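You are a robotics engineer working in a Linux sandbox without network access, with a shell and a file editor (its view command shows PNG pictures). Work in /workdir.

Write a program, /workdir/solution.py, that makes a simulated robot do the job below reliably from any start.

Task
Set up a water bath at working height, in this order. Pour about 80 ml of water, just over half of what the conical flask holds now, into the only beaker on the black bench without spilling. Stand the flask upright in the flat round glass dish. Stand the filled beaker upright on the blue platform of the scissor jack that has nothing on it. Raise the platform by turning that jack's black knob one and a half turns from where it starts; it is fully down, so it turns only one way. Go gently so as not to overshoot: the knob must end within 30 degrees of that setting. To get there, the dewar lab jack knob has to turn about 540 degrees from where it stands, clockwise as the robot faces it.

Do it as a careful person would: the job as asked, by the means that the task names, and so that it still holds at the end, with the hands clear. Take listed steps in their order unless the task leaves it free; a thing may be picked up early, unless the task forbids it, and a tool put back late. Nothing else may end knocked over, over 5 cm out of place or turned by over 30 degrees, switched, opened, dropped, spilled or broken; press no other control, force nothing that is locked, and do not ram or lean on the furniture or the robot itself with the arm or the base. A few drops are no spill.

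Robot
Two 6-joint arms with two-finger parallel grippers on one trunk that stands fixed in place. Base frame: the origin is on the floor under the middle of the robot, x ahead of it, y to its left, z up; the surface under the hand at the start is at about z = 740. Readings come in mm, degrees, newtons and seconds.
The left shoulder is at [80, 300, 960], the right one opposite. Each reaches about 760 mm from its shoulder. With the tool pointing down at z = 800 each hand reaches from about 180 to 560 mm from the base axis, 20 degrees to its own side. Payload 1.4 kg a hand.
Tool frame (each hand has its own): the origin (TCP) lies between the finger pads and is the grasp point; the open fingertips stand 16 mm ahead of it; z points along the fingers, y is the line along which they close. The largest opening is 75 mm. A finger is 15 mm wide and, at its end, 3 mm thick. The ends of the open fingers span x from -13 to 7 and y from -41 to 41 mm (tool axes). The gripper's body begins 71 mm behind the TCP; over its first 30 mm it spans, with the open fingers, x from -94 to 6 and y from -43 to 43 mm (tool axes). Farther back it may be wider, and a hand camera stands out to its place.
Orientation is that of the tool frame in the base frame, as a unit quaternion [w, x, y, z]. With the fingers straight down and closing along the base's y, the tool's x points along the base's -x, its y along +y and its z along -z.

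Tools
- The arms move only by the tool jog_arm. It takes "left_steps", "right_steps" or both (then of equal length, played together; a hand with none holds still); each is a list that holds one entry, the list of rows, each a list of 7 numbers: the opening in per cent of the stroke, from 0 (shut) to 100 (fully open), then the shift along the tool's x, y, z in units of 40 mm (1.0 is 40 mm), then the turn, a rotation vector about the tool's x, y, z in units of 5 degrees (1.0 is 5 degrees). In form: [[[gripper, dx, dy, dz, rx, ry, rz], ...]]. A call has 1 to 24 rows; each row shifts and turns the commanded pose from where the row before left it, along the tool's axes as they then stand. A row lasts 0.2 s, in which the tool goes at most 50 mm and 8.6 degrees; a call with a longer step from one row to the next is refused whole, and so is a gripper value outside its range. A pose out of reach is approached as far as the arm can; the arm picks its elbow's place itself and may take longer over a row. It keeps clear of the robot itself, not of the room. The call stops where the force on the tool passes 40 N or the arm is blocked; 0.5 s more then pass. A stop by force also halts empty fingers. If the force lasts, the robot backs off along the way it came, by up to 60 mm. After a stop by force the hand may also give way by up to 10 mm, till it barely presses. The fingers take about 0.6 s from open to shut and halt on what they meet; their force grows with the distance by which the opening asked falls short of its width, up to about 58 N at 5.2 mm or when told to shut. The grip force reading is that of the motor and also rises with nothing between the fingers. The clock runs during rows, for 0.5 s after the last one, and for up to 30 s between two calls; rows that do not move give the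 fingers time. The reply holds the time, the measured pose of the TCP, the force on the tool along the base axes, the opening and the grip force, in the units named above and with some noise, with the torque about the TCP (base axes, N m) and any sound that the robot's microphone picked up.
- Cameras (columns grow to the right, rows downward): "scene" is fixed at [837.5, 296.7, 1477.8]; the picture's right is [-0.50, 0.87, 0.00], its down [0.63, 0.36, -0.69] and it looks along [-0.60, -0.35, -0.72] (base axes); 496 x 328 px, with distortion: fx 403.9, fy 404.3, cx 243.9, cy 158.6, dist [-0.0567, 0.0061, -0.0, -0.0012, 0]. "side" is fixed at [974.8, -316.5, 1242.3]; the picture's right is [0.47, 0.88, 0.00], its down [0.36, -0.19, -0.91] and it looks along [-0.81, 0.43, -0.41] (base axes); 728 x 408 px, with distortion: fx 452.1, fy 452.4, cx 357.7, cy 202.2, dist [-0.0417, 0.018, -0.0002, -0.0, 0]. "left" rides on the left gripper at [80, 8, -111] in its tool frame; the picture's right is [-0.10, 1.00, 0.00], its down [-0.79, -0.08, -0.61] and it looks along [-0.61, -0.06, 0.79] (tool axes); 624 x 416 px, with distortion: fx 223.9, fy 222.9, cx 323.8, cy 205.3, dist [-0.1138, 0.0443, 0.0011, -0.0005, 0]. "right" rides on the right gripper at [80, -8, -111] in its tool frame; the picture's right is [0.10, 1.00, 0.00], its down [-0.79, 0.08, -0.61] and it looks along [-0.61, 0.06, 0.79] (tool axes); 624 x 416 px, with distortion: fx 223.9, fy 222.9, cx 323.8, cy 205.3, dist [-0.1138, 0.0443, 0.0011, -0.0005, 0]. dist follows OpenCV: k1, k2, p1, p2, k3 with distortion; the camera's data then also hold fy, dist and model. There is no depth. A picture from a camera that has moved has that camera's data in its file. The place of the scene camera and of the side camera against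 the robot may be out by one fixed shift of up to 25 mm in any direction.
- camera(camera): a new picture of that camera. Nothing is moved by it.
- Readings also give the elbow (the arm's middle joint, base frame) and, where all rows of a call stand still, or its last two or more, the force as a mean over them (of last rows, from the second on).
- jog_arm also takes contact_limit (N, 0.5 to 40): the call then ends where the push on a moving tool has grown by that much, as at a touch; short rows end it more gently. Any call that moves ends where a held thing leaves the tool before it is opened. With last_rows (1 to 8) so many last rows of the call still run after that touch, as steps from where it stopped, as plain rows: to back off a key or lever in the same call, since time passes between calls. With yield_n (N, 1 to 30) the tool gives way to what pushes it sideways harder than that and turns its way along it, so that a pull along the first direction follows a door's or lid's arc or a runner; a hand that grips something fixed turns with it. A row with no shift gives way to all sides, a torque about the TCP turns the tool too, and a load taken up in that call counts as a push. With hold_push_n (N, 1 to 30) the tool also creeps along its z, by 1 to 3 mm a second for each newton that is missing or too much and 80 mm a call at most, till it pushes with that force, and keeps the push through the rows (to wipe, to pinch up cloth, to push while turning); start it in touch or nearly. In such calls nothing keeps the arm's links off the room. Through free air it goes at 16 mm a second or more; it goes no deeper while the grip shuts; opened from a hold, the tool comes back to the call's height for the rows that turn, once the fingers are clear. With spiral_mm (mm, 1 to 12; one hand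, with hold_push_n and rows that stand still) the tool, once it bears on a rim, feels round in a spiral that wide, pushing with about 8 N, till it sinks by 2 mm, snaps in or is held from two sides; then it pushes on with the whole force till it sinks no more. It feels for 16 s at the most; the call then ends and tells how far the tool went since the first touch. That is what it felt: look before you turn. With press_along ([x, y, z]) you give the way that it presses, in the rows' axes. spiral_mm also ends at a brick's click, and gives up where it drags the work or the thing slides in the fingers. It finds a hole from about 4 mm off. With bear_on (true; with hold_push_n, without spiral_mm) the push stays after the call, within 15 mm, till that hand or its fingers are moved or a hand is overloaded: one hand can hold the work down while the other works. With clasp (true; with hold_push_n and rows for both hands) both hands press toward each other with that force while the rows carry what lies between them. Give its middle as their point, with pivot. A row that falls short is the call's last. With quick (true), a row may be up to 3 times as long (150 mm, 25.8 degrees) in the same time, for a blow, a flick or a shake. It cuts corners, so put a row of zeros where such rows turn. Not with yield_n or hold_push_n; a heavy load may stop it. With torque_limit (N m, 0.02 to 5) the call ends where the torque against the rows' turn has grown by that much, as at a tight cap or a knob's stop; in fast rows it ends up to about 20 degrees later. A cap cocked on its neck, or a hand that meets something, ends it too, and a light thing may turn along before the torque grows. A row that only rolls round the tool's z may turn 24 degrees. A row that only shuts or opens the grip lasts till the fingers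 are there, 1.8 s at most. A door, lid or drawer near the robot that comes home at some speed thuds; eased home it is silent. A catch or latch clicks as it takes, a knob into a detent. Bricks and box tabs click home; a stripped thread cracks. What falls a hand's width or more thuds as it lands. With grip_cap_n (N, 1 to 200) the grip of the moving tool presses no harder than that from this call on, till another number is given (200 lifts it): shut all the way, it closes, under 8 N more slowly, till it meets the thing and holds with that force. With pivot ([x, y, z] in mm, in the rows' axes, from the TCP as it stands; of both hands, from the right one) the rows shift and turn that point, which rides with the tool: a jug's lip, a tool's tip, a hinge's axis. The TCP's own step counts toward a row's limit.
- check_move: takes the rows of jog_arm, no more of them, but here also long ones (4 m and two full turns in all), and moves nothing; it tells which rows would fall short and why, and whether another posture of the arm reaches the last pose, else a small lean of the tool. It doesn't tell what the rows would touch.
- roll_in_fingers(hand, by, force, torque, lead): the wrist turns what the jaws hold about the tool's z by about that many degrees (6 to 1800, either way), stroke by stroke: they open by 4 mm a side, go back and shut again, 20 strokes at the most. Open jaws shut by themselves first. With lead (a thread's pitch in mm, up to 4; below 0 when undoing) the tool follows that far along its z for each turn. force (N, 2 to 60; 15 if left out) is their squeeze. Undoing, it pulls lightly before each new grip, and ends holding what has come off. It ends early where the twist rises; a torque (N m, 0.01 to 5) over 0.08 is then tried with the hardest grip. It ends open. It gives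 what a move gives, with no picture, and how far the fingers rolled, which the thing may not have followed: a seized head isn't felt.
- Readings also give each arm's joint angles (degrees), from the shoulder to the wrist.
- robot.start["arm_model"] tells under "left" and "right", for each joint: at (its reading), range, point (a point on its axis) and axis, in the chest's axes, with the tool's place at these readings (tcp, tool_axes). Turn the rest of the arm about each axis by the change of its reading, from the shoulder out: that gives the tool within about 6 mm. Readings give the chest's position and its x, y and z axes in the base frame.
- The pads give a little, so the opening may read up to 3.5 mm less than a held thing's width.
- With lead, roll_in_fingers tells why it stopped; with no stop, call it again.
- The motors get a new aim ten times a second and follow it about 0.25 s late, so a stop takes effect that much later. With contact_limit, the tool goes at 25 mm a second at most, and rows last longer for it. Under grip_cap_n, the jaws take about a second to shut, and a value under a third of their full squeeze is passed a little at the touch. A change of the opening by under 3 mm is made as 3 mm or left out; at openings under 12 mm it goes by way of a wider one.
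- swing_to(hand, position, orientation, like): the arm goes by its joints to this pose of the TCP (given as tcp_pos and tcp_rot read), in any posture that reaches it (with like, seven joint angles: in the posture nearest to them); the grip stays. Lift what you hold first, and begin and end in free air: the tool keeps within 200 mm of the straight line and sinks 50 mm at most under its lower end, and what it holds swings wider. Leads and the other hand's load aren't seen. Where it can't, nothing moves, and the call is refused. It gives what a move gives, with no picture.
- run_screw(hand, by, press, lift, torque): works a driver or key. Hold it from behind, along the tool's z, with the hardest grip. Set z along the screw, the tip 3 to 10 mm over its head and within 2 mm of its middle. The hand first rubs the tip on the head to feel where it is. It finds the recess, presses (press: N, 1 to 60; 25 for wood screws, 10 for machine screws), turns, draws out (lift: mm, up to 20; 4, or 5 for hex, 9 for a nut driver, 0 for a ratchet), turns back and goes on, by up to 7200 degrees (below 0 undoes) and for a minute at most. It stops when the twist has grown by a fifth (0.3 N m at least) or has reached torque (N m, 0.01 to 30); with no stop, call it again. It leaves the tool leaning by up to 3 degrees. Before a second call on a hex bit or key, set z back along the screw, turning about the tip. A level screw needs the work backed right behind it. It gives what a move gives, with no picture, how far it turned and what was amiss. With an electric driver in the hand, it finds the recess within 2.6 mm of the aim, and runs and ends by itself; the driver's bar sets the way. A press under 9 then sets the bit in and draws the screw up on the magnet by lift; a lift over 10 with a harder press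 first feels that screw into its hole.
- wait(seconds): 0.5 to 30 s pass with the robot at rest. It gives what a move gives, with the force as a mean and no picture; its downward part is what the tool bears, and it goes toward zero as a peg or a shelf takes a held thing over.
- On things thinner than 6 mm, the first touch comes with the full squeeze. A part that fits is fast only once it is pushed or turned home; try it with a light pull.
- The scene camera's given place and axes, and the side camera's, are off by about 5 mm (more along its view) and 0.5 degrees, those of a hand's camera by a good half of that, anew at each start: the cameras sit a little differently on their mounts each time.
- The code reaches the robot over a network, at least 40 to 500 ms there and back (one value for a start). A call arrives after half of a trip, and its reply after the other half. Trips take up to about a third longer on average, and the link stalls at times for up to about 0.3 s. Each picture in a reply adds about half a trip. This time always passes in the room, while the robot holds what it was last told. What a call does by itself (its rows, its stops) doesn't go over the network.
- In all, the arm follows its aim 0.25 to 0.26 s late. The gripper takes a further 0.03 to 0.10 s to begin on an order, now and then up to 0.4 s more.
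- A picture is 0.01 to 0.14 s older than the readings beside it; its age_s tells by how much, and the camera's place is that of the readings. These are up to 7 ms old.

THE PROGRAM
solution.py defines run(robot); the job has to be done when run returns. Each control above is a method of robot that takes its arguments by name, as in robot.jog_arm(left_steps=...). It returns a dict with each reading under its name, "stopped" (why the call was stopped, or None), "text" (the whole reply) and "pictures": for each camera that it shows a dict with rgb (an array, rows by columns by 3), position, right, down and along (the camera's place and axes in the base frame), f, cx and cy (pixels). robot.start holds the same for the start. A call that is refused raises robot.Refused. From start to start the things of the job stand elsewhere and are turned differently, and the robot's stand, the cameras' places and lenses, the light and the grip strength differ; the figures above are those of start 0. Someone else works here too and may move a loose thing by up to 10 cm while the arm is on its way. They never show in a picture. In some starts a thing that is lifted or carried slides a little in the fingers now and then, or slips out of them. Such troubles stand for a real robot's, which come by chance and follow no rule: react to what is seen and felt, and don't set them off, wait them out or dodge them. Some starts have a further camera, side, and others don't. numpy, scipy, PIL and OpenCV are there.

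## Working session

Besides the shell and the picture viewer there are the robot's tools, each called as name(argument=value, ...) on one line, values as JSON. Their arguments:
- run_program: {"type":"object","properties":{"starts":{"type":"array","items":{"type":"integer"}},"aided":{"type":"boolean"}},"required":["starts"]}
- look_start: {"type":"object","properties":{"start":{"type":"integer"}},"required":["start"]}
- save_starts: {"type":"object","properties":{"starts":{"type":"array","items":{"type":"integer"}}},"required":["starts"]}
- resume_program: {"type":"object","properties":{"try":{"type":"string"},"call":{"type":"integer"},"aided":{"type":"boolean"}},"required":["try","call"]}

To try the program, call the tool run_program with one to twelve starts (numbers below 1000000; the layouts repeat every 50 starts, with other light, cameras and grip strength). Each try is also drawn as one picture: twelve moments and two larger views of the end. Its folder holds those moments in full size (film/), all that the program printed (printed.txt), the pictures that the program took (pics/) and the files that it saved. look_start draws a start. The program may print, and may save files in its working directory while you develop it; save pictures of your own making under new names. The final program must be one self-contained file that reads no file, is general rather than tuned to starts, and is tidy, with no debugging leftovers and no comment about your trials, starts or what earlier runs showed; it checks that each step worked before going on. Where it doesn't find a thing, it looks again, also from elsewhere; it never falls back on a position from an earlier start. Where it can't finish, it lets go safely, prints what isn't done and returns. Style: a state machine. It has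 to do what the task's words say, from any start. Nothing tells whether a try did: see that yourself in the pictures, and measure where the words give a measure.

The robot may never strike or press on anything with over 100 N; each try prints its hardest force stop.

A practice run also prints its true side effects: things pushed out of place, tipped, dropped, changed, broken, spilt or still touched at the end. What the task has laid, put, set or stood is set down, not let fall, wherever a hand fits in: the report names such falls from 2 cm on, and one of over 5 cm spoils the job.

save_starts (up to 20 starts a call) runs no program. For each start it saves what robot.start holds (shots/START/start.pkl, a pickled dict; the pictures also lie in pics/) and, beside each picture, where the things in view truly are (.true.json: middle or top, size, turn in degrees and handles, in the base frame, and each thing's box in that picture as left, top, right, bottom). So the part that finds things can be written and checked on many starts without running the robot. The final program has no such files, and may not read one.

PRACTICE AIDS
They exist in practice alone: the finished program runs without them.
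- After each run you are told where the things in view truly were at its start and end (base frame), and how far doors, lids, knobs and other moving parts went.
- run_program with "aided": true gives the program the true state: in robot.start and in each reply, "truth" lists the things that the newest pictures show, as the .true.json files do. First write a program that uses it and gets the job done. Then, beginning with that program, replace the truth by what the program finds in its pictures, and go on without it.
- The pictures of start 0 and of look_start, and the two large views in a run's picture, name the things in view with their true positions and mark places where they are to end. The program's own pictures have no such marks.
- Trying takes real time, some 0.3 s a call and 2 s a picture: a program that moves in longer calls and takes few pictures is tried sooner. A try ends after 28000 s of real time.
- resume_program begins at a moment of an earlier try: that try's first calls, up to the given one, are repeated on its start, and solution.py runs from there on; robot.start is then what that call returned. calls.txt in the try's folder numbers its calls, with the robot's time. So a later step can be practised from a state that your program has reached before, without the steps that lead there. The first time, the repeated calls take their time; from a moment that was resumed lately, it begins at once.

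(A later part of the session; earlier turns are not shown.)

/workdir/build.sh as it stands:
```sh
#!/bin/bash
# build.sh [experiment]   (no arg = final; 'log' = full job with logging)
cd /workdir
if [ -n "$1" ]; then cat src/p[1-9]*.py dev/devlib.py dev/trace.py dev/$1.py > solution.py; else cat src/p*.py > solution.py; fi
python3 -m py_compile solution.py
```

```bash
cd /workdir; cat src/p7_rig.py src/p8_hands.py
```

```text
# ---------------------------------------------------------------- both arms in the room

PARKED = np.array([-8.0, 0, 85, 60, 90, 0])
SURVEY_VIEWS = (((-70, 230, -30, 58, 330), (-70, 230, 25, 55, 330)),
                ((-130, 330, 0, 62, 280), (20, 220, 0, 55, 280), (-170, 120, 0, 60, 280)))
OTHER = {"left": "right", "right": "left"}
JACK_VIEWS = ((0, 52, 320), (-45, 58, 290), (35, 50, 335), (-20, 65, 300), (15, 45, 360))


class Rig:
    """The two arms, what is known of the bench, and the moves and looks that the steps are made of."""

    def __init__(self, robot):
        self.robot = robot
        self.calibration = Calibration()
        self.arms = {hand: Arm(robot, hand, self.calibration) for hand in SIDE}
        self.places = {}
        self.rough_jack, self.ceiling = None, 925.0

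    @property
    def jack(self):
        return self.calibration.jack or self.rough_jack

    def room(self, hand, without=(), other=None):
        """What this hand must keep clear of; `other` stands in for the other arm's joint angles."""
        neighbour = self.arms[OTHER[hand]]
        posts = [(place, radius, place[2] + top) for thing, place in self.places.items() if thing not in without
                 for radius, top in thing.posts]
        if other is None or neighbour.thing is not None:
            other = neighbour.q
        balls = arm_balls(neighbour.hand, other, neighbour.width)
        if neighbour.thing is not None:
            balls = np.vstack([balls, balls_at(neighbour.thing.balls(), neighbour.load_pose)])
        return Room(self.jack, posts, balls, self.ceiling)

    def go_joints(self, hand, q, without=()):
        arm = self.arms[hand]
        if self.room(hand).arm_gaps(arm_balls(hand, q)).min() < 15:
            self.park(OTHER[hand])
        path = find_route(hand, arm.target, q, self.room(hand, without), arm.width)
        if path is None and self.park(OTHER[hand]):
            path = find_route(hand, arm.target, q, self.room(hand, without), arm.width)
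        if path is None:
            raise Trouble("the %s arm has no free way" % hand)
        arm.sag = np.zeros(6)
        if arm.follow_joints(path):
            raise Trouble("the %s arm was stopped on its way" % hand)

    def go(self, hand, pose, without=()):
        self.go_joints(hand, self.arms[hand].joints(pose), without)

    def park(self, hand):
        """Draws an empty arm back out of the way. Returns whether it moved."""
        arm = self.arms[hand]
        if arm.thing is not None or abs(arm.target - PARKED).max() < 1:
            return False
        path = find_route(hand, arm.target, PARKED, self.room(hand), arm.width)
        if path is None:
            return False
        arm.sag = np.zeros(6)
        arm.follow_joints(path)
        arm.regain_step()
        return True

    def viewpoint(self, hand, point, az, elevation, distance, above=22.0, room=None):
        """The free pose nearest to the wanted one from which the hand's camera sees a point, or None."""
        room = room or self.room(hand, other=PARKED)
        options = sorted(itertools.product((0, -10, 10, -20, 20, -35, 35, -50, 50), (0, -6, 6, -13, 13, 20),
                                           (0, -20, 20, -40, 40), (0, 40)),
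                         key=lambda o: abs(o[0]) + 2 * abs(o[1]) + abs(o[2]) / 4 + o[3] / 2)
        for more_az, more_elevation, roll, more_distance in options:
            pose = look_pose(hand, point, az + more_az, elevation + more_elevation, distance + more_distance, above, roll)
            q = self.calibration.joints_for(hand, pose)
            eye = pose[0] + pose[1] @ CAMERA_PLACE[hand]
            if joint_margin(q) > 5 and room.clearance(hand, q) > 15 and not room.robot_hides(eye, point):
                return pose
        return None

    def look_at(self, hand, point, swing, elevation, distance, spread=0.3):
        """A picture of a point, taken `swing` degrees off the line from the shoulder, inward if positive."""
        az = azimuth(point - arm_root(hand)) + swing * SIDE[hand]
        pose = self.viewpoint(hand, point, az, elevation, distance)
        if pose is None:
            return None
        self.go(hand, pose)
        return self.arms[hand].look(spread)

    def find_jack(self):
        """Finds the jack and calibrates both arms against it."""
        for arm in self.arms.values():
            arm.grip(75)
            arm.move(moved(arm.aim, max(0.0, 960 - arm.aim[0][2]) * UP))
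        first = [View(name, picture) for name, picture in self.robot.start["pictures"].items()]
        for view in first:
            if view.name in SIDE:
                view.hide_hand(75)
        self.rough_jack = find_platform(first, (540, 0), 300)[0]
        self.calibration.jack = None
        if not any(self.sight_jack(hand) for hand in ("right", "left")):
            raise Trouble("the empty scissor jack was not found")
        for hand in ("right", "left"):
            self.calibrate(hand)

    def sight_jack(self, hand):
        """Looks for the platform with one hand, and tells by its sides' lengths which way the jack faces."""
        for spot in (self.rough_jack.origin, (540, 0), (540, -200), (540, 200)):
            view = self.look_at(hand, at_height(spot, PLATE_TOP), 0, 52, 320)
            jack, share = find_platform([view], spot, 260) if view else (None, 0)
            if share > 0.6:
                break
        else:
            return False
        self.rough_jack = jack
        views = [view] + [self.look_at(hand, at_height(jack.origin, PLATE_TOP), *way) for way in JACK_VIEWS[1:3]]
        trials = []
        for yaw in (jack.yaw - 90, jack.yaw, jack.yaw + 90):
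            if abs(yaw) < 70:
                trial = Calibration(Jack(*jack.origin[:2], yaw))
                for view in filter(None, views):
                    trial.add(copy.deepcopy(view), 1.3 if len(trial.views) < 2 else 0.5)
                trials.append(trial)
        best = max(trials, key=Calibration.merit)
        if len(best.views) >= 2:
            vars(self.calibration).update(vars(best))
        return self.calibration.jack is not None

    def calibrate(self, hand):
        for way in JACK_VIEWS:
            count = sum(view.name == hand for view in self.calibration.views)
            if count >= 3:
                return
            self.look_at(hand, at_height(self.jack.origin, PLATE_TOP), *way, spread=1.3 if count < 2 else 0.5)
        if sum(view.name == hand for view in self.calibration.views) < 2:
            raise Trouble("the %s camera could not be aligned with the jack" % hand)

    def free_places(self, thing, centre, half, cell):
        """Places on the bench round `centre` where the thing could be standing."""
        places = plan_grid(centre, half, cell, BENCH).reshape(-1, 3)
        room = Room(self.jack, [(place, other.radius, BENCH + 50) for other, place in self.places.items()
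                                if other is not thing and place[2] < BENCH + 20])
        gap = room.gaps(np.c_[places + 6 * UP, np.zeros(len(places))], bench=False)
        own = self.jack.to_own(places)
        return places[(gap > thing.radius - 12) & (own[:, 0] > BENCH_EDGE) & (own[:, 0] < 190) & (abs(own[:, 1]) < 520)]

    def spot(self, thing, view, half=125.0):
        """Where one picture shows the thing near its last known place, or None."""
        known = self.places[thing]
        places = self.free_places(thing, known, half, 3.0) if known[2] == BENCH else plan_grid(known, 45, 3.0, known[2])
        place, match = thing.search([view], places.reshape(-1, 3))
        return place if match > thing.threshold else None

    def survey(self, things):
        """Searches the whole work area for these things, from more and more viewpoints."""
        for thing in things:
            self.places.pop(thing, None)
        self.ceiling, views = 890.0, {hand: [] for hand in SIDE}
        for ways in SURVEY_VIEWS:
            for hand in SIDE:
                for ahead, aside, *way in ways:
                    views[hand].append(self.look_at(hand, self.jack.to_base([ahead, aside * SIDE[hand], BENCH]), *way))
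                self.park(hand)
            for thing in (thing for thing in things if thing not in self.places):
                place, match = max((thing.search(list(filter(None, views[hand])), self.free_places(
                    thing, self.jack.to_base([-30, 250 * side, 0]), 300, 4.0)) for hand, side in SIDE.items()),
                    key=lambda found: found[1])
                if match > thing.threshold:
                    self.places[thing] = place
            if all(thing in self.places for thing in things):
                self.ceiling = None
                return
        raise Trouble("not found: the " + ", the ".join(thing.name for thing in things if thing not in self.places))

    def locate(self, thing, hand):
        """Looks at a thing from close by until two looks in a row agree on where it stands."""
        last = self.places.get(thing)
        for attempt, swing in enumerate((0, -30, 25, 0, -30, 25)):
            if attempt == 3 or thing not in self.places:
                self.survey([thing])
            view = self.look_at(hand, self.places[thing] + 0.3 * thing.height * UP, swing, 52, 260)
            place = view and self.spot(thing, view)
            if place is not None:
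                self.places[thing] = place
                if last is not None and np.linalg.norm(place - last) < 7:
                    return place
                last = place
        raise Trouble("the %s could not be located" % thing.name)

    def margin(self, hand, poses, room, opening=75.0, load=None, enough=-90.0):
        """The least of joint margin (degrees) and clearance (mm) over these poses; stops early below `enough`."""
        least = np.inf
        for pose in poses:
            q = self.calibration.joints_for(hand, pose)
            least = min(least, joint_margin(q))
            if least > enough:
                least = min(least, room.clearance(hand, q, opening, load))
            if least <= enough:
                break
        return least

    def best(self, hand, options, poses_of, room, opening=75.0, load=None, plenty=25.0):
        """The first of the options with plenty of margin, else the one with the most: (option, margin)."""
        best = (None, -20.0)
        for option in options:
            margin = self.margin(hand, poses_of(option), room, opening, load, best[1])
            if margin > best[1]:
                best = (option, margin)
            if margin >= plenty:
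                break
        return best

    def carry(self, hand, goal):
        """Takes the held thing to a tool pose in free air: up as far as needed, round the shoulder, and down."""
        arm, root = self.arms[hand], arm_root(hand)
        start = arm.aim

        def route(height, inward):
            ends = [(at_height(p, max(p[2], height)), R) for p, R in (start, goal)]
            bearings, radii = zip(*((azimuth(p - root), np.hypot(*(p - root)[:2])) for p, _ in ends))
            turning = [rot_z(-bearing) @ R for bearing, (_, R) in zip(bearings, ends)]
            swing, twist = wrap(bearings[1] - bearings[0]), turn_of(turning[1] @ turning[0].T)
            across = [(at_height(root + (np.interp(t, (0, 1), radii) - inward * np.sin(np.pi * t)) * heading(bearings[0] + swing * t),
                                 np.interp(t, (0, 1), (ends[0][0][2], ends[1][0][2]))),
                       rot_z(bearings[0] + swing * t) @ turn(twist * t) @ turning[0]) for t in np.linspace(0, 1, 13)]
            return [start, *across, goal]

        def poses_of(option):
            stations = route(*option)
            return [pose for a, b in zip(stations, stations[1:]) for pose in between(a, b, 25, 8)]

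        lowest = max(start[0][2], goal[0][2])
        options = [(lowest + up, inward) for up in (0, 30, 60, 100, 140) for inward in (0, 50, -50, 100, -100)]
        for attempt in range(2):
            room = self.room(hand)
            wanted = min(15.0, self.margin(hand, (start, goal), room, arm.width, arm.load_balls) - 1)
            option, margin = self.best(hand, options, poses_of, room, arm.width, arm.load_balls, wanted)
            if margin >= min(wanted, 6) and margin > -5:
                return arm.lead(smooth(route(*option), 14, 3))
            self.park(OTHER[hand])
        raise Trouble("there is no free way for the %s" % arm.thing.name)


# ---------------------------------------------------------------- handling the glassware

GRIP_HEIGHT, GRIP_WIDTH = {FLASK: 116.0, BEAKER: 50.0}, {FLASK: 33.0, BEAKER: 69.0}
AZIMUTHS = sorted(range(-110, 111, 10), key=abs)
SIGHT_DIP = 35.0  # with flatter fingers the camera loses sight of a thing's foot


def nominal_grasp(thing, dip):
    """The thing's pose in the tool's axes, with the fingers `dip` degrees below level; its own x is where they head."""
    return invert((GRIP_HEIGHT[thing] * UP, tool_axes(0, dip)))


def dip_of(grasp):
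    return -np.arcsin(grasp[1][2, 2]) / DEG


def holding(place, az, grasp):
    """The tool's pose when what it holds is upright at a place, and the fingers head to `az`."""
    return compose((place, rot_z(az)), invert(grasp))


def backed_off(pose, distance):
    return moved(pose, -distance * pose[1][:, 2])


def sighting(thing, place, az, grasp):
    """The pose short of a grip from which the camera shows the whole thing."""
    return backed_off(holding(place, az, nominal_grasp(thing, max(dip_of(grasp), SIGHT_DIP))), 75)


def apart(a, b):
    return np.linalg.norm((a - b)[:2])


class Hands(Rig):
    """Takes things and stands them down."""

    def plan_grip(self, hand, thing, place, grasp):
        """From which azimuth the hand can take the thing at a place, or leave it there: (azimuth, margin)."""
        bearing = azimuth(place - arm_root(hand))
        there = [other for other, known in self.places.items() if other is thing or apart(known, place) < 25]

        def poses_of(az):
            pose = holding(place, az, grasp)
            return pose, backed_off(pose, 75), moved(pose, 30 * UP), sighting(thing, place, az, grasp)

        return self.best(hand, [bearing + a for a in AZIMUTHS], poses_of, self.room(hand, there, PARKED), plenty=20)

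    def plan_transfer(self, thing, goals, hands, dips):
        """The first hand, dip and goal with room to take the thing from its place to there, else the roomiest."""
        best = (None, 2.0)
        for hand, dip in itertools.product(hands, dips):
            grasp = nominal_grasp(thing, dip)
            at_start = self.plan_grip(hand, thing, self.places[thing], grasp)[1]
            for goal in goals if at_start > best[1] else ():
                margin = min(at_start, self.plan_grip(hand, thing, goal, grasp)[1])
                if margin >= 12:
                    return hand, dip, goal
                if margin > best[1]:
                    best = ((hand, dip, goal), margin)
        if best[0] is None:
            raise Trouble("there is no room to move the %s" % thing.name)
        return best[0]

    def close_in(self, hand, thing, grasp):
        """Brings the open fingers round a thing, looking as it goes. Returns the azimuth to which they head."""
        arm = self.arms[hand]
        for _ in range(5):
            known = self.places[thing]
            az, margin = self.plan_grip(hand, thing, known, grasp)
            if margin < 2:
                raise Trouble("the %s cannot be gripped where it stands" % thing.name)
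            self.go(hand, sighting(thing, known, az, grasp))
            place = self.spot(thing, arm.look())
            if place is None:
                self.locate(thing, hand)
                continue
            self.places[thing] = place
            if apart(place, known) > 7:
                continue
            arm.move(backed_off(holding(place, az, grasp), 45), 10)
            arm.settle(tolerance=1.5, tries=3)
            nearer, match = thing.refine([arm.look()], place)
            if match > 0.6 * thing.threshold and apart(nearer, place) < 4:
                self.places[thing] = (place + nearer) / 2
                arm.move(holding(self.places[thing], az, grasp), 7)
                arm.settle(tolerance=2, tries=2)
                return az
            arm.move(sighting(thing, place, az, grasp), 10)
        raise Trouble("the %s does not stay in place" % thing.name)

    def take(self, hand, thing, dip, mass):
        """Grips a thing and lifts it clear."""
        arm, grasp = self.arms[hand], nominal_grasp(thing, dip)
        arm.grip(75)
        az = self.close_in(hand, thing, grasp)
        arm.grip(0, rows=2)
        if abs(arm.width - GRIP_WIDTH[thing]) > 5:
            raise Trouble("the fingers missed the %s" % thing.name)
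        arm.thing, arm.taken_from = thing, self.places.pop(thing)
        place, axes = compose(invert(arm.pose), (arm.taken_from, rot_z(az)))
        arm.grasp = (place * [1, 0, 1], rot_y(turn_of(axes @ grasp[1].T)[1]) @ grasp[1])
        arm.target = arm.joints(arm.pose)
        arm.bear(mass)
        arm.move(holding(arm.taken_from + 28 * UP, az, arm.grasp), 8)
        self.check_grip(hand)

    def check_grip(self, hand):
        """Makes sure that the thing is still held, and notes how it lies in the fingers. Returns the picture."""
        arm = self.arms[hand]
        view = arm.look()
        if arm.width < GRIP_WIDTH[arm.thing] - 7:
            raise Trouble("the %s has slipped out" % arm.thing.name)
        if dip_of(arm.grasp) > SIGHT_DIP - 10:
            fit_in_hand(arm.thing, view, arm.pose, arm.grasp)
        return view

    def stand(self, hand, place, tolerance=2.5):
        """Sets the held thing down upright at a place."""
        arm = self.arms[hand]
        az, margin = self.plan_grip(hand, arm.thing, place, arm.grasp)
        if margin < 0:
            raise Trouble("the %s cannot be set down there" % arm.thing.name)
        self.carry(hand, holding(place + 25 * UP, az, arm.grasp))
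        self.check_grip(hand)
        arm.move(holding(place + 8 * UP, az, arm.grasp), 6)
        arm.settle(tolerance=tolerance, tries=4)
        arm.move(holding(place, az, arm.grasp), 3)
        self.let_go(hand, place)

    def let_go(self, hand, place):
        """Hands the weight over to the support, opens the fingers and draws them away."""
        arm = self.arms[hand]
        arm.bear(0.0)
        self.places[arm.thing], arm.thing = place, None
        arm.grip(75, rows=2)
        arm.move(backed_off(arm.aim, 75), 8)

    def free_hand(self, hand):
        """After trouble: stands down what the hand still holds, or else opens it and draws it back."""
        arm = self.arms[hand]
        arm.rest(2)
        if arm.thing is not None and arm.width > GRIP_WIDTH[arm.thing] - 7:
            arm.regain_step()
            return self.stand(hand, arm.taken_from)
        if arm.thing is not None:
            self.places[arm.thing], arm.thing = at_height(arm.load_pose[0], BENCH), None
            arm.bear(0.0)
        if arm.opening < 100 or self.room(hand).clearance(hand, arm.q, arm.width) < 5:
            arm.grip(34 if self.at_the_knob(hand) else 75, rows=2)
            arm.move(backed_off(arm.aim, 60), 8)
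        arm.regain_step()

    def at_the_knob(self, hand):
        return np.linalg.norm(self.jack.to_own(self.arms[hand].pose[0]) - [KNOB_X, 0, KNOB_Z]) < 66
```

```bash
cd /workdir; cat src/p9_job.py; cat dev/e6.py dev/e7.py dev/log.py dev/trace.py dev/devlib.py
```

```text
# ---------------------------------------------------------------- the job

WANTED_ML, WANTED_TURN = 80.0, 540.0
FLASK_KG, BEAKER_KG = 0.26, 0.09  # as they stand at the start
POURING_DIPS, FLASK_DIPS, BEAKER_DIPS = (15, 25, 40), (55, 40, 70), (35, 45)
POISED = (55.0, 62.0)  # tilt and extra height at which the flask arrives over the beaker
BRIMMING, STEEPEST = 70.0, 104.0  # tilts between which the water runs
POUR_SWEEP = ((96.0, 0.0), POISED, (80.0, 0.0), (55.0, 0.0), (68.0, 0.0))
IN_DISH = 10.0  # the flask's foot is as wide as the dish, and comes to rest this high in it


def pouring(beaker, way, grasp, tilt, higher=0.0):
    """The tool's pose with the flask's lip over the beaker, tipped toward the azimuth way[0] and spun by way[1]."""
    az, spin = way
    tip = turn(tilt * heading(az + 90))
    above_rim = np.interp(tilt, (50, 60, 70, 80, 90), (64, 49, 38, 30, 26)) + higher
    lip = beaker + (BEAKER.height + above_rim) * UP + 2 * heading(az)
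    return compose((lip - tip @ (145 * UP + 16 * heading(az)), tip @ rot_z(az + spin)), invert(grasp))


def at_knob(jack, angle, side, turned=0.0, radius=28.0):
    """Tool pose with the fingers on the knob's two faces, `angle` degrees from straight above toward the jack's left."""
    outward = jack.R @ rot_x(-angle)[:, 2]
    closing = side * jack.R[:, 0]
    centre = jack.to_base([KNOB_X, 0, KNOB_Z + KNOB_RISE * turned])
    return centre + radius * outward, np.c_[np.cross(outward, closing), closing, -outward]


class Job(Hands):
    """A state machine: each state does one step, checks it, and returns the state that follows."""

    ATTEMPTS = 10

    def __init__(self, robot):
        super().__init__(robot)
        self.pourer, self.helper, self.pouring_dip = "right", "left", POURING_DIPS[0]
        self.poured, self.turned, self.first_phase = 0.0, 0.0, None
        self.open_steps = [("pouring 80 ml into the beaker", self.arrange, [FLASK, BEAKER, DISH]),
                           ("standing the flask in the dish", self.stand_flask, [FLASK, BEAKER, DISH]),
                           ("standing the beaker on the jack", self.stand_beaker, [BEAKER]),
                           ("turning the knob", self.turn_knob, [])]

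    def run(self):
        state, troubles = self.prepare, 0
        while state is not None:
            try:
                state = state()
            except (Trouble, self.robot.Refused) as trouble:
                print("Trouble:", trouble)
                troubles += 1
                state = self.recover if troubles < self.ATTEMPTS else None
        self.withdraw()
        for name, *_ in self.open_steps:
            print("Not done:", name)

    # ---- states

    def prepare(self):
        self.find_jack()
        self.survey([FLASK, BEAKER, DISH])
        self.pourer = "left" if self.jack.to_own(self.places[FLASK])[1] > 0 else "right"
        self.helper = OTHER[self.pourer]
        return self.next_step

    def next_step(self):
        return self.open_steps[0][1] if self.open_steps else None

    def step_done(self):
        del self.open_steps[0]
        return self.next_step

    def recover(self):
        """Frees the hands and takes stock of the bench again."""
        if self.calibration.jack is None:
            return self.prepare
        for hand in SIDE:
            self.free_hand(hand)
        for hand in SIDE:
            self.park(hand)
        loose = [thing for thing in self.open_steps[0][2] if self.places.get(thing, BENCH * UP)[2] == BENCH]
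        if loose:
            self.survey(loose)
        return self.next_step

    def arrange(self):
        """Sees that the beaker stands where the flask can be tipped over it."""
        flask = self.places[FLASK]
        self.pouring_dip = self.plan_transfer(FLASK, [flask], [self.pourer], POURING_DIPS)[1]
        grasp, place = nominal_grasp(FLASK, self.pouring_dip), self.locate(BEAKER, self.helper)
        if self.plan_pour(place, grasp, 9):
            return self.pour
        hand, dip, _ = self.plan_transfer(BEAKER, [place], [self.helper], BEAKER_DIPS)
        spots = self.jack.to_base(plan_grid((-50, 0), 300, 20, BENCH).reshape(-1, 3))
        free = self.room(hand, [BEAKER], PARKED).gaps(np.c_[spots + 20 * UP, np.full(len(spots), BEAKER.radius)], False) > 22
        spots = sorted(spots[free & (self.jack.to_own(spots)[:, 0] > BENCH_EDGE + 45)], key=lambda spot: apart(spot, place))
        for needed, spot in itertools.product((14, 9), spots):
            if self.plan_grip(hand, BEAKER, spot, nominal_grasp(BEAKER, dip))[1] > needed and self.plan_pour(spot, grasp, needed):
                self.take(hand, BEAKER, dip, BEAKER_KG + self.poured / 1000)
                self.stand(hand, spot)
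                self.locate(BEAKER, hand)
                return self.pour
        raise Trouble("there is no place to pour")

    def pour(self):
        arm, watcher = self.arms[self.pourer], self.arms[self.helper]
        if arm.thing is None:
            self.take(self.pourer, FLASK, self.pouring_dip, FLASK_KG - self.poured / 1000)
        known = self.places[BEAKER]
        plan = self.plan_pour(known, arm.grasp, 9) or self.plan_pour(known, arm.grasp, 3)
        if not plan:
            return self.put_flask_back
        way, watch = plan
        self.go(self.helper, watch)
        self.carry(self.pourer, pouring(known, way, arm.grasp, *POISED))
        self.check_grip(self.pourer)
        beaker = self.spot(BEAKER, watcher.look())
        if beaker is None or apart(beaker, known) > 8:
            self.locate(BEAKER, self.helper)
            return self.pour
        self.places[BEAKER] = beaker
        try:
            filled = self.fill(beaker, way)
        finally:
            self.tip_to(beaker, way, POISED[0], 2.5)
            arm.move(pouring(beaker, way, arm.grasp, *POISED), 12)
        if not filled:
            return self.pour
        self.step_done()
        return self.put_flask_back

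    def put_flask_back(self):
        self.stand(self.pourer, self.arms[self.pourer].taken_from)
        return self.next_step

    def stand_flask(self):
        """Takes the flask anew with steep fingers, so that the camera shows its foot, and lowers it into the dish."""
        self.park(self.helper)
        dish = self.locate(DISH, self.pourer) if self.places[FLASK][2] == BENCH else self.places[DISH]
        hand, dip, _ = self.plan_transfer(FLASK, [dish + IN_DISH * UP], [self.pourer, self.helper], FLASK_DIPS)
        self.take(hand, FLASK, dip, FLASK_KG - self.poured / 1000)
        for _ in range(4):
            known = self.places[DISH]
            self.carry(hand, self.plan_dish_view(hand))
            dish = self.spot(DISH, self.check_grip(hand))
            if dish is not None:
                self.places[DISH] = dish
                if apart(dish, known) < 7:
                    self.stand(hand, dish + IN_DISH * UP, 1.0)
                    return self.check_flask
        raise Trouble("the dish does not stay in sight")

    def check_flask(self):
        for swing in (-25, 30):
            self.look_at(self.pourer, self.places[FLASK] + 40 * UP, swing, 45, 260)
        self.park(self.pourer)
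        return self.step_done

    def stand_beaker(self):
        hand = self.helper
        self.locate(BEAKER, hand)
        toward = unit(at_height(arm_root(hand) - self.jack.origin, 0))
        goals = [at_height(self.jack.origin + offset * toward, PLATE_TOP) for offset in (0, 15, 30)]
        hand, dip, goal = self.plan_transfer(BEAKER, goals, [self.helper, self.pourer], BEAKER_DIPS)
        self.take(hand, BEAKER, dip, BEAKER_KG + self.poured / 1000)
        self.stand(hand, goal)
        seen = self.spot(BEAKER, self.arms[hand].look())
        return self.step_done

    def turn_knob(self):
        for hand in SIDE:
            self.park(hand)
        hand, side, first, last = self.plan_strokes()
        watcher, watch = self.plan_knob_view(hand, side, first, last)
        self.arms[hand].grip(34)
        for _ in range(40):
            self.go(watcher, watch)
            self.read_knob(self.arms[watcher])
            left = WANTED_TURN - self.turned
            if abs(left) < 8:
                return self.step_done
            stroke, middle = left / np.ceil(abs(left) / (first - last)), (first + last) / 2
            self.stroke(hand, side, middle + stroke / 2, middle - stroke / 2)
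        raise Trouble("the knob does not follow the hand")

    def withdraw(self):
        """Leaves both hands empty and clear, as far as that can be done safely."""
        for action, hand in itertools.product((self.free_hand, self.park) if self.open_steps else (self.park,), SIDE):
            try:
                action(hand)
            except (Trouble, self.robot.Refused) as trouble:
                print("Trouble:", trouble)

    # ---- pouring

    def plan_pour(self, beaker, grasp, needed):
        """A way of tipping the flask over a beaker, and a pose to watch it from, with this margin; or None.

        The stream runs more forward than sideways of the hand, so that it misses the lower finger.
        """
        hand = self.pourer
        room = self.room(hand, [FLASK, BEAKER], PARKED)
        room.posts.append((beaker, 27, BENCH + 80))
        bearing, load = azimuth(beaker - arm_root(hand)), balls_at(FLASK.balls(), grasp)
        ways = [(bearing + side * a, -side * spin) for spin in (30, 40) for a in range(50, 141, 10) for side in (1, -1)]
        sweeps = [[pouring(beaker, way, grasp, *stage) for stage in POUR_SWEEP] for way in ways]
        margins = np.array([self.margin(hand, sweep, room, 35, load, needed) for sweep in sweeps])
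        for i in np.argsort(-np.minimum(margins, 15), kind="stable")[:8]:
            if margins[i] > needed:
                watch = self.plan_watch(beaker, np.array([np.vstack([
                    arm_balls(hand, self.arms[hand].joints(pose), 35), balls_at(load, pose)]) for pose in sweeps[i]]))
                if watch is not None:
                    return ways[i], watch
        return None

    def plan_watch(self, beaker, swept):
        """A pose from which the helper's camera sees the water rise, clear of the pouring arm's sweep; or None."""
        hand, point = self.helper, beaker + 25 * UP
        room = self.room(hand, [BEAKER])
        room.posts.append((beaker, BEAKER.radius, BENCH + BEAKER.height))
        room.other_arm = np.vstack([room.other_arm, *swept])
        sight = Room(self.jack, other_arm=np.vstack(swept[[0, 2]]))
        options = []
        for az in azimuth(beaker - arm_root(hand)) + np.arange(-90, 91, 15):
            behind = np.array([[*(beaker + d * heading(az + a) + 2 * UP), 0] for d in (60, 105) for a in (-15, 15)])
            backdrop = min(sight.gaps(behind, False).min(), 0) / 2
            options += [(distance / 20 + abs(roll) / 20 + elevation / 4 - backdrop, az, elevation, distance, 25, roll)
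                        for elevation in (28, 36) for distance in (240, 280, 320) for roll in (0, -40, 40)]
        for _, *option in sorted(options):
            pose = look_pose(hand, point, *option)
            if self.margin(hand, [pose], room, enough=8) > 8:
                eye = pose[0] + pose[1] @ CAMERA_PLACE[hand]
                line = np.array([[*(point + (eye - point) * t), 15] for t in np.linspace(0.2, 0.9, 8)])
                if sight.gaps(line, False).min() > 0:
                    return pose
        return None

    def tip_to(self, beaker, way, tilt, pace):
        """Tips the flask about its lip, by `pace` degrees a row."""
        arm = self.arms[self.pourer]
        now = np.arccos(compose(arm.aim, arm.grasp)[1][2, 2]) / DEG
        stations = [pouring(beaker, way, arm.grasp, t) for t in np.linspace(now, tilt, int(abs(tilt - now) / 5) + 2)]
        arm.lead(smooth([arm.aim] + stations, 4 * pace, pace))

    def fill(self, beaker, way):
        """Tips the flask little by little until the beaker holds enough. Returns False if the beaker is moved."""
        arm, watcher = self.arms[self.pourer], self.arms[self.helper]
        tilt = BRIMMING
        self.tip_to(beaker, way, tilt, 2.5)
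        arm.settle(tolerance=3, tries=2)
        views = [watcher.glance() for _ in range(2)]
        place, match = BEAKER.refine(views, beaker)
        gauge = LevelGauge(views, place, self.poured == 0)

        def read(pause, count):
            self.robot.wait(seconds=pause)
            views = [watcher.glance() for _ in range(count)]
            if BEAKER.refine(views[-1:], place)[1] < 0.55 * BEAKER.threshold:
                return False
            self.poured = float(np.median([gauge.millilitres(view) for view in views]))
            arm.mass = FLASK_KG - self.poured / 1000
            return True

        while match > 0.7 * BEAKER.threshold and tilt < STEEPEST:
            tilt += 1.8 if self.poured == 0 else np.clip((WANTED_ML - self.poured) / 25, 0.4, 1.3)
            self.tip_to(beaker, way, tilt, 0.5)
            if not read(*((1.0, 1) if self.poured < 45 else (2.5, 2))):
                return False
            if self.poured > WANTED_ML - 3:
                self.tip_to(beaker, way, tilt - 7, 1.5)
                if not read(5.0, 3):
                    return False
                if self.poured > WANTED_ML - 5:
                    return True
        if tilt < STEEPEST:
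            return False
        raise Trouble("the water does not run")

    # ---- the dish

    def plan_dish_view(self, hand):
        """A tool pose near the dish from which the camera sees it past the held flask."""
        arm, dish = self.arms[hand], self.places[DISH]
        az = self.plan_grip(hand, FLASK, dish + IN_DISH * UP, arm.grasp)[0]
        if az is None:
            raise Trouble("the dish is out of reach")
        rim = dish + np.array([50 * heading(a) for a in range(0, 360, 30)])

        def poses_of(option):
            swing, ahead, aside, height = option
            pose = holding(dish + rot_z(az + swing) @ [ahead, aside, height], az + swing, arm.grasp)
            eye = pose[0] + pose[1] @ CAMERA_PLACE[hand]
            seen = (rim - eye) @ pose[1] @ CAMERA_AXES[hand]
            seen = seen[:, :2] / seen[:, 2:]
            clear = (seen[:, 1] > -0.95).all() and (seen[:, 1] < -0.1).all() and (abs(seen[:, 0]) < 1.2).all()
            return [pose] if clear and not Room.robot_hides(eye, dish) else [moved(pose, 1e4 * UP)]

        options = [(swing, ahead, aside, height) for height in (30, 65, 100) for swing in (0, -20, 20, -45, 45)
                   for ahead in (0, -30, -60, -90, -130) for aside in (-110, 110)]
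        option, margin = self.best(hand, options, poses_of, self.room(hand, other=PARKED), arm.width, arm.load_balls, 15)
        if margin < 3:
            raise Trouble("the dish cannot be seen with the flask in hand")
        return poses_of(option)[0]

    # ---- the knob

    def plan_strokes(self):
        """The hand, the way round it is held, and the first and last angle of its longest free stroke."""
        best = (None, 1, 0, 0)
        for hand, side in itertools.product(SIDE, (1, -1)):
            room, free = self.room(hand, other=PARKED), []
            for angle in range(-50, 56, 5):
                q, clear = (self.calibration.joints_for(hand, at_knob(self.jack, angle, side, 0, r)) for r in (28, 73))
                if min(joint_margin(q), joint_margin(clear)) > 5 and room.gaps(arm_balls(hand, q, 20)[FAR_FROM_TIPS]).min() > 8:
                    free.append(angle)
                    if free[-1] - free[0] > best[2] - best[3]:
                        best = (hand, side, free[-1], free[0])
                else:
                    free = []
        if best[2] - best[3] < 20:
            raise Trouble("the knob is out of reach")
        return best

    def plan_knob_view(self, hand, side, first, last):
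        """The hand and pose that see the knob's face best; the idle hand has to keep clear of the strokes."""
        centre, idle_room = self.jack.to_base([KNOB_FACE, 0, KNOB_Z]), self.room(OTHER[hand])
        idle_room.other_arm = np.vstack([arm_balls(hand, self.arms[hand].joints(at_knob(self.jack, a, side, 0, r)), 34)
                                         for a in np.linspace(first, last, 6) for r in (28, 73)])
        options = []
        for watcher, room, bonus in ((OTHER[hand], idle_room, 0.1), (hand, None, 0.0)):
            pose = self.viewpoint(watcher, centre, self.jack.yaw, 30, 230, 30, room)
            if pose is not None:
                facing = unit(centre - pose[0] - pose[1] @ CAMERA_PLACE[watcher]) @ self.jack.R[:, 0]
                options.append((facing + bonus, watcher, pose))
        if not options:
            raise Trouble("the knob cannot be seen")
        return max(options, key=lambda option: option[0])[1:]

    def read_knob(self, arm):
        """Corrects the count of degrees turned by where the knob's lobes are seen."""
        arm.rest(2)
        phase, match = lobe_phase(arm.glance(), self.jack, KNOB_Z + KNOB_RISE * self.turned)
        if match > 0.4:
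            if self.first_phase is None:
                self.first_phase = phase - self.turned
            self.turned += wrap(phase - self.first_phase - self.turned, 360 / LOBES)

    def stroke(self, hand, side, first, last):
        """Pinches the knob's faces, swings the hand round its axis, and lets go."""
        arm = self.arms[hand]

        def pose(angle, radius=28.0, more=0.0):
            return at_knob(self.jack, angle, side, self.turned + more, radius)

        def angle_now():
            outward = -arm.pose[1][:, 2] @ self.jack.R
            return np.arctan2(outward[1], outward[2]) / DEG

        if self.at_the_knob(hand):
            arm.lead(smooth([arm.aim] + [pose(a, 55) for a in np.linspace(angle_now(), first, 6)], 15, 6))
        else:
            self.go(hand, pose(first, 73))
        arm.move(pose(first), 7)
        arm.settle(tolerance=2.5, tries=2)
        arm.grip(0, rows=2)
        if not 10 < arm.width < 24:
            raise Trouble("the fingers missed the knob")
        before = angle_now()
        try:
            arm.lead(smooth([pose(a, more=first - a) for a in np.linspace(first, last, 13)], 10, 4))
        finally:
            self.turned += 0.97 * (before - angle_now())
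        arm.grip(34, rows=2)
        arm.move(pose(last, 55), 9)


def run(robot):
    Job(robot).run()
def run(robot):
    job=JOB[0]=Job(Spy(robot))
    try:
        job.prepare();h=job.pourer;arm=job.arms[h];job.locate(DISH,h)
        def T():
            arm.glance();return np.array(tv('conical flask','centre')),np.array(tv('petri dish','centre'))
        job.take(h,FLASK,55,.26)
        job.carry(h,job.plan_dish_view(h));dish=job.places[DISH]=job.spot(DISH,job.check_grip(h))
        az=job.plan_grip(h,FLASK,dish+IN_DISH*UP,arm.grasp)[0]
        job.carry(h,holding(dish+35*UP,az,arm.grasp));arm.move(holding(dish+22*UP,az,arm.grasp),5);arm.settle()
        f,d=T();off=(arm.load_pose[0]-f)*[1,1,0];print('aim error',(dish-d-off)[:2])
        V={'A':((-7,34,14),(-7,16,14),(6,15.5,14),(7,13,7),(7,11,0),(7,3,0)),
           'B':((-9,34,20),(-9,19,20),(7,18.5,20),(9,14.5,10),(11,11,0),(11,3,0))}
        s=1
        for name,W in V.items():
          for e in ((0,0),(6,0),(-6,0),(0,5),(0,-5),(9,0),(5,-5)):
            f,d0=T();u=az+90*s;aim=at_height(d0+off+e[0]*heading(az)+e[1]*heading(u),BENCH);s=-s
            P=[compose((aim+a*heading(u)+z*UP,turn(t*heading(u+90))@rot_z(az)),invert(arm.grasp)) for a,z,t in W]
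            arm.move(P[0],6,3);arm.settle(tries=2);arm.lead(smooth(P[:5],2.5,1.5));f,d=T();m=(f-d)@rot_z(u)
            arm.move(P[5],2);f,d=T()
            print(name,e,'level',m.round(),'pressed',((f-d)@rot_z(u)).round(),'tilt',tv('conical flask','tilt'),'dish moved',((d-d0)@rot_z(u))[:2].round(),'Fz',arm.force[2],'w',arm.width)
            arm.move(moved(P[4],22*UP),5)
        job.stand(h,arm.taken_from)
    except Exception as e: print(repr(e))
    finally: finish(job)
def run(robot):
    job=JOB[0]=Job(Spy(robot))
    try:
        job.run();print('gauge',job.poured)
        h=job.helper;arm=job.arms[h];job.places[BEAKER]=job.places[BEAKER]+13*UP;job.take(h,BEAKER,35,.17)
        p=holding(np.array([470,300,BENCH+130.]),0,arm.grasp);job.carry(h,p)
        p=(p[0],tool_axes(0,5));arm.move(p)
        s=1
        arm._send([(arm.command[0],arm.command[1]@rot_z(a)) for a in range(3,116,3)]);job.robot.wait(seconds=15);arm.glance()
    finally: finish(job)
def run(robot):
    job=JOB[0]=Job(Spy(robot))
    try: job.run()
    finally: finish(job)
import traceback,functools
TRACE=[];JOB=[None]
def tr(*a): TRACE.append('  '*TAG[0].count('/')+'%.0f '%LAST[0].get('time_s',0)+' '.join(map(str,a)))
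def tv(name,key):
    for r in [LAST[0]]+QLOG[::-1][:30]:
        for t in r.get('truth') or []:
            if t['name']==name: return t.get(key)
def traced(cls,name,show=True):
    f=getattr(cls,name)
    @functools.wraps(f)
    def g(self,*a,**k):
        old=TAG[0];TAG[0]=(old+'/' if old else '')+name
        try:
            r=f(self,*a,**k)
            if show: tr(name,[getattr(x,'name',x) for x in a if isinstance(x,(str,Glass,int))],'->',getattr(r,'__name__',r if not isinstance(r,View) else ''),note(self,name))
            return r
        except Exception as e:
            tr(name,'!!',repr(e));raise
        finally: TAG[0]=old
    setattr(cls,name,g)
def note(job,name):
    if name=='read_knob': return 'KNOB sum %.1f truth %s'%(job.turned,tv('dewar lab jack knob','now'))
    if name=='survey': return {k.name:v.round(1).tolist() for k,v in job.places.items()}
    if name=='let_go': return [(n[:7],tv(n,'centre'),tv(n,'tilt')) for k,n in NAMES]
    if name in('take','check_grip'): return [(a.width,round(dip_of(a.grasp),1)) for a in job.arms.values() if a.thing]
    return ''
for n in 'prepare survey locate spot arrange pour fill put_flask_back stand_flask check_flask stand_beaker turn_knob take stand let_go read_knob plan_strokes check_grip recover free_hand withdraw'.split(): traced(Job,n)
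for n in 'find_jack plan_pour plan_watch carry stroke close_in tip_to'.split(): traced(Job,n,False)
_ml=LevelGauge.millilitres
def millilitres(s,v):
    r=_ml(s,v);a=JOB[0].arms[JOB[0].pourer];tr('ML %.1f floor %.2f tilt %.1f true %s'%(r,s.floor,np.arccos(a.load_pose[1][2,2])/DEG,tv('conical flask','tilt')));return r
LevelGauge.millilitres=millilitres
_fit=fit_in_hand
def fit_in_hand(thing,view,tool,grasp):
    g,m=_fit(thing,view,tool,grasp);tr('FIT',thing.name,'foot shift',((g[0]-grasp[0])@grasp[1]).round(1),'ddip %.1f m %.2f'%(dip_of(g)-dip_of(grasp),m),'true tilt',tv(dict(NAMES)[thing.name],'tilt'));return g,m
_lp=lobe_phase
def lobe_phase(*a):
    r=_lp(*a);tr('lobes %.0f m %.2f'%r);return r
def finish(job):
    dump(job);open('trace.txt','w').write('\n'.join(TRACE)+'\n')


import pickle,time
LOG=[];LAST=[{}];QLOG=[];LAST=[{}];TAG=['']
np.set_printoptions(precision=2,suppress=True,linewidth=170)
_look=Arm.glance
def look(self,*a,**k):
    v=_look(self,*a,**k);LOG.append(dict(tag=TAG[0],v=v,truth=LAST[0].get('truth'),t=LAST[0]['time_s'],pose=self.pose,width=self.width,grasp=self.grasp if self.thing else None,thing=self.thing and self.thing.name));return v
Arm.glance=look
_send=Arm._send
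def send(self,commands,**k):
    r=_send(self,commands,**k)
    QLOG.append(dict(tag=TAG[0],hand=self.hand,cmd=inverse(self.hand,self.command),q=self.q,target=self.target,dir=self.direction,sag=self.sag,n=len(commands),force=self.force,t=self.reply['time_s'],width=self.width,truth=self.reply.get('truth'),pose=self.pose,stopped=r,grasp=self.grasp if self.thing else None,mass=self.mass,aim=self.aim,gf=self.reply.get(self.hand+'_gripper_force')));return r
Arm._send=send
def dump(rig):
    out=[]
    for l in LOG:
        v=l['v'];rig.calibration.place(v);c=copy.copy(v);c.layers={};c.free=np.packbits(c.free);c.rgb=cv2.imencode('.png',c.rgb)[1];out.append({**l,'v':c.__dict__})
    j=rig.jack
    pickle.dump(dict(views=out,q=QLOG,jack=(*j.origin[:2],j.yaw),errors=rig.calibration.errors),open('log.pkl','wb'))
NAMES=(('flask','conical flask'),('beaker','lab beaker'),('dish','petri dish'))
def truth(r,name): return next((t for t in r.get('truth',[]) if t['name']==name),None)
def true_jack(robot):
    J=truth(robot.start,'dewar lab jack top');return Jack(J['top'][0],J['top'][1],J['yaw']+90)
def true_places(rig,r):
    tj=true_jack(rig.robot);o={}
    for k,n in NAMES:
        t=truth(r,n)
        if t: o[k]=at_height(rig.jack.to_base(tj.to_own(np.array(t['centre'])+(2*heading(t['yaw']) if k=='beaker' else 0))),BENCH)
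    return o
def tell(rig,tag,h='right'):
    a=rig.arms[h];r=a.reply;o=[]
    for t in r.get('truth',[]):
        if t['name'] in('conical flask','lab beaker','petri dish'): o.append((t['name'][:7],t['centre'],t['tilt']))
        if t['name']=='dewar lab jack knob': o.append(('knob',t['now']))
    print(tag,'t',r['time_s'],'err',a.pose[0]-a.aim[0],'dq',a.q-a.target,'w',a.width,'F',a.force,o)
class Spy:
    def __init__(s,r): s.r=r;s.start=r.start;s.Refused=r.Refused
    def __getattr__(s,n):
        f=getattr(s.r,n)
        def g(**k):
            r=f(**k);LAST[0]={**LAST[0],**r};return r
        return g
```

```bash
cd /workdir; ./build.sh e7; ls runs | tail -5
```

```text
015_start2
015_start6
016_start2
017_start6
017_start9
```

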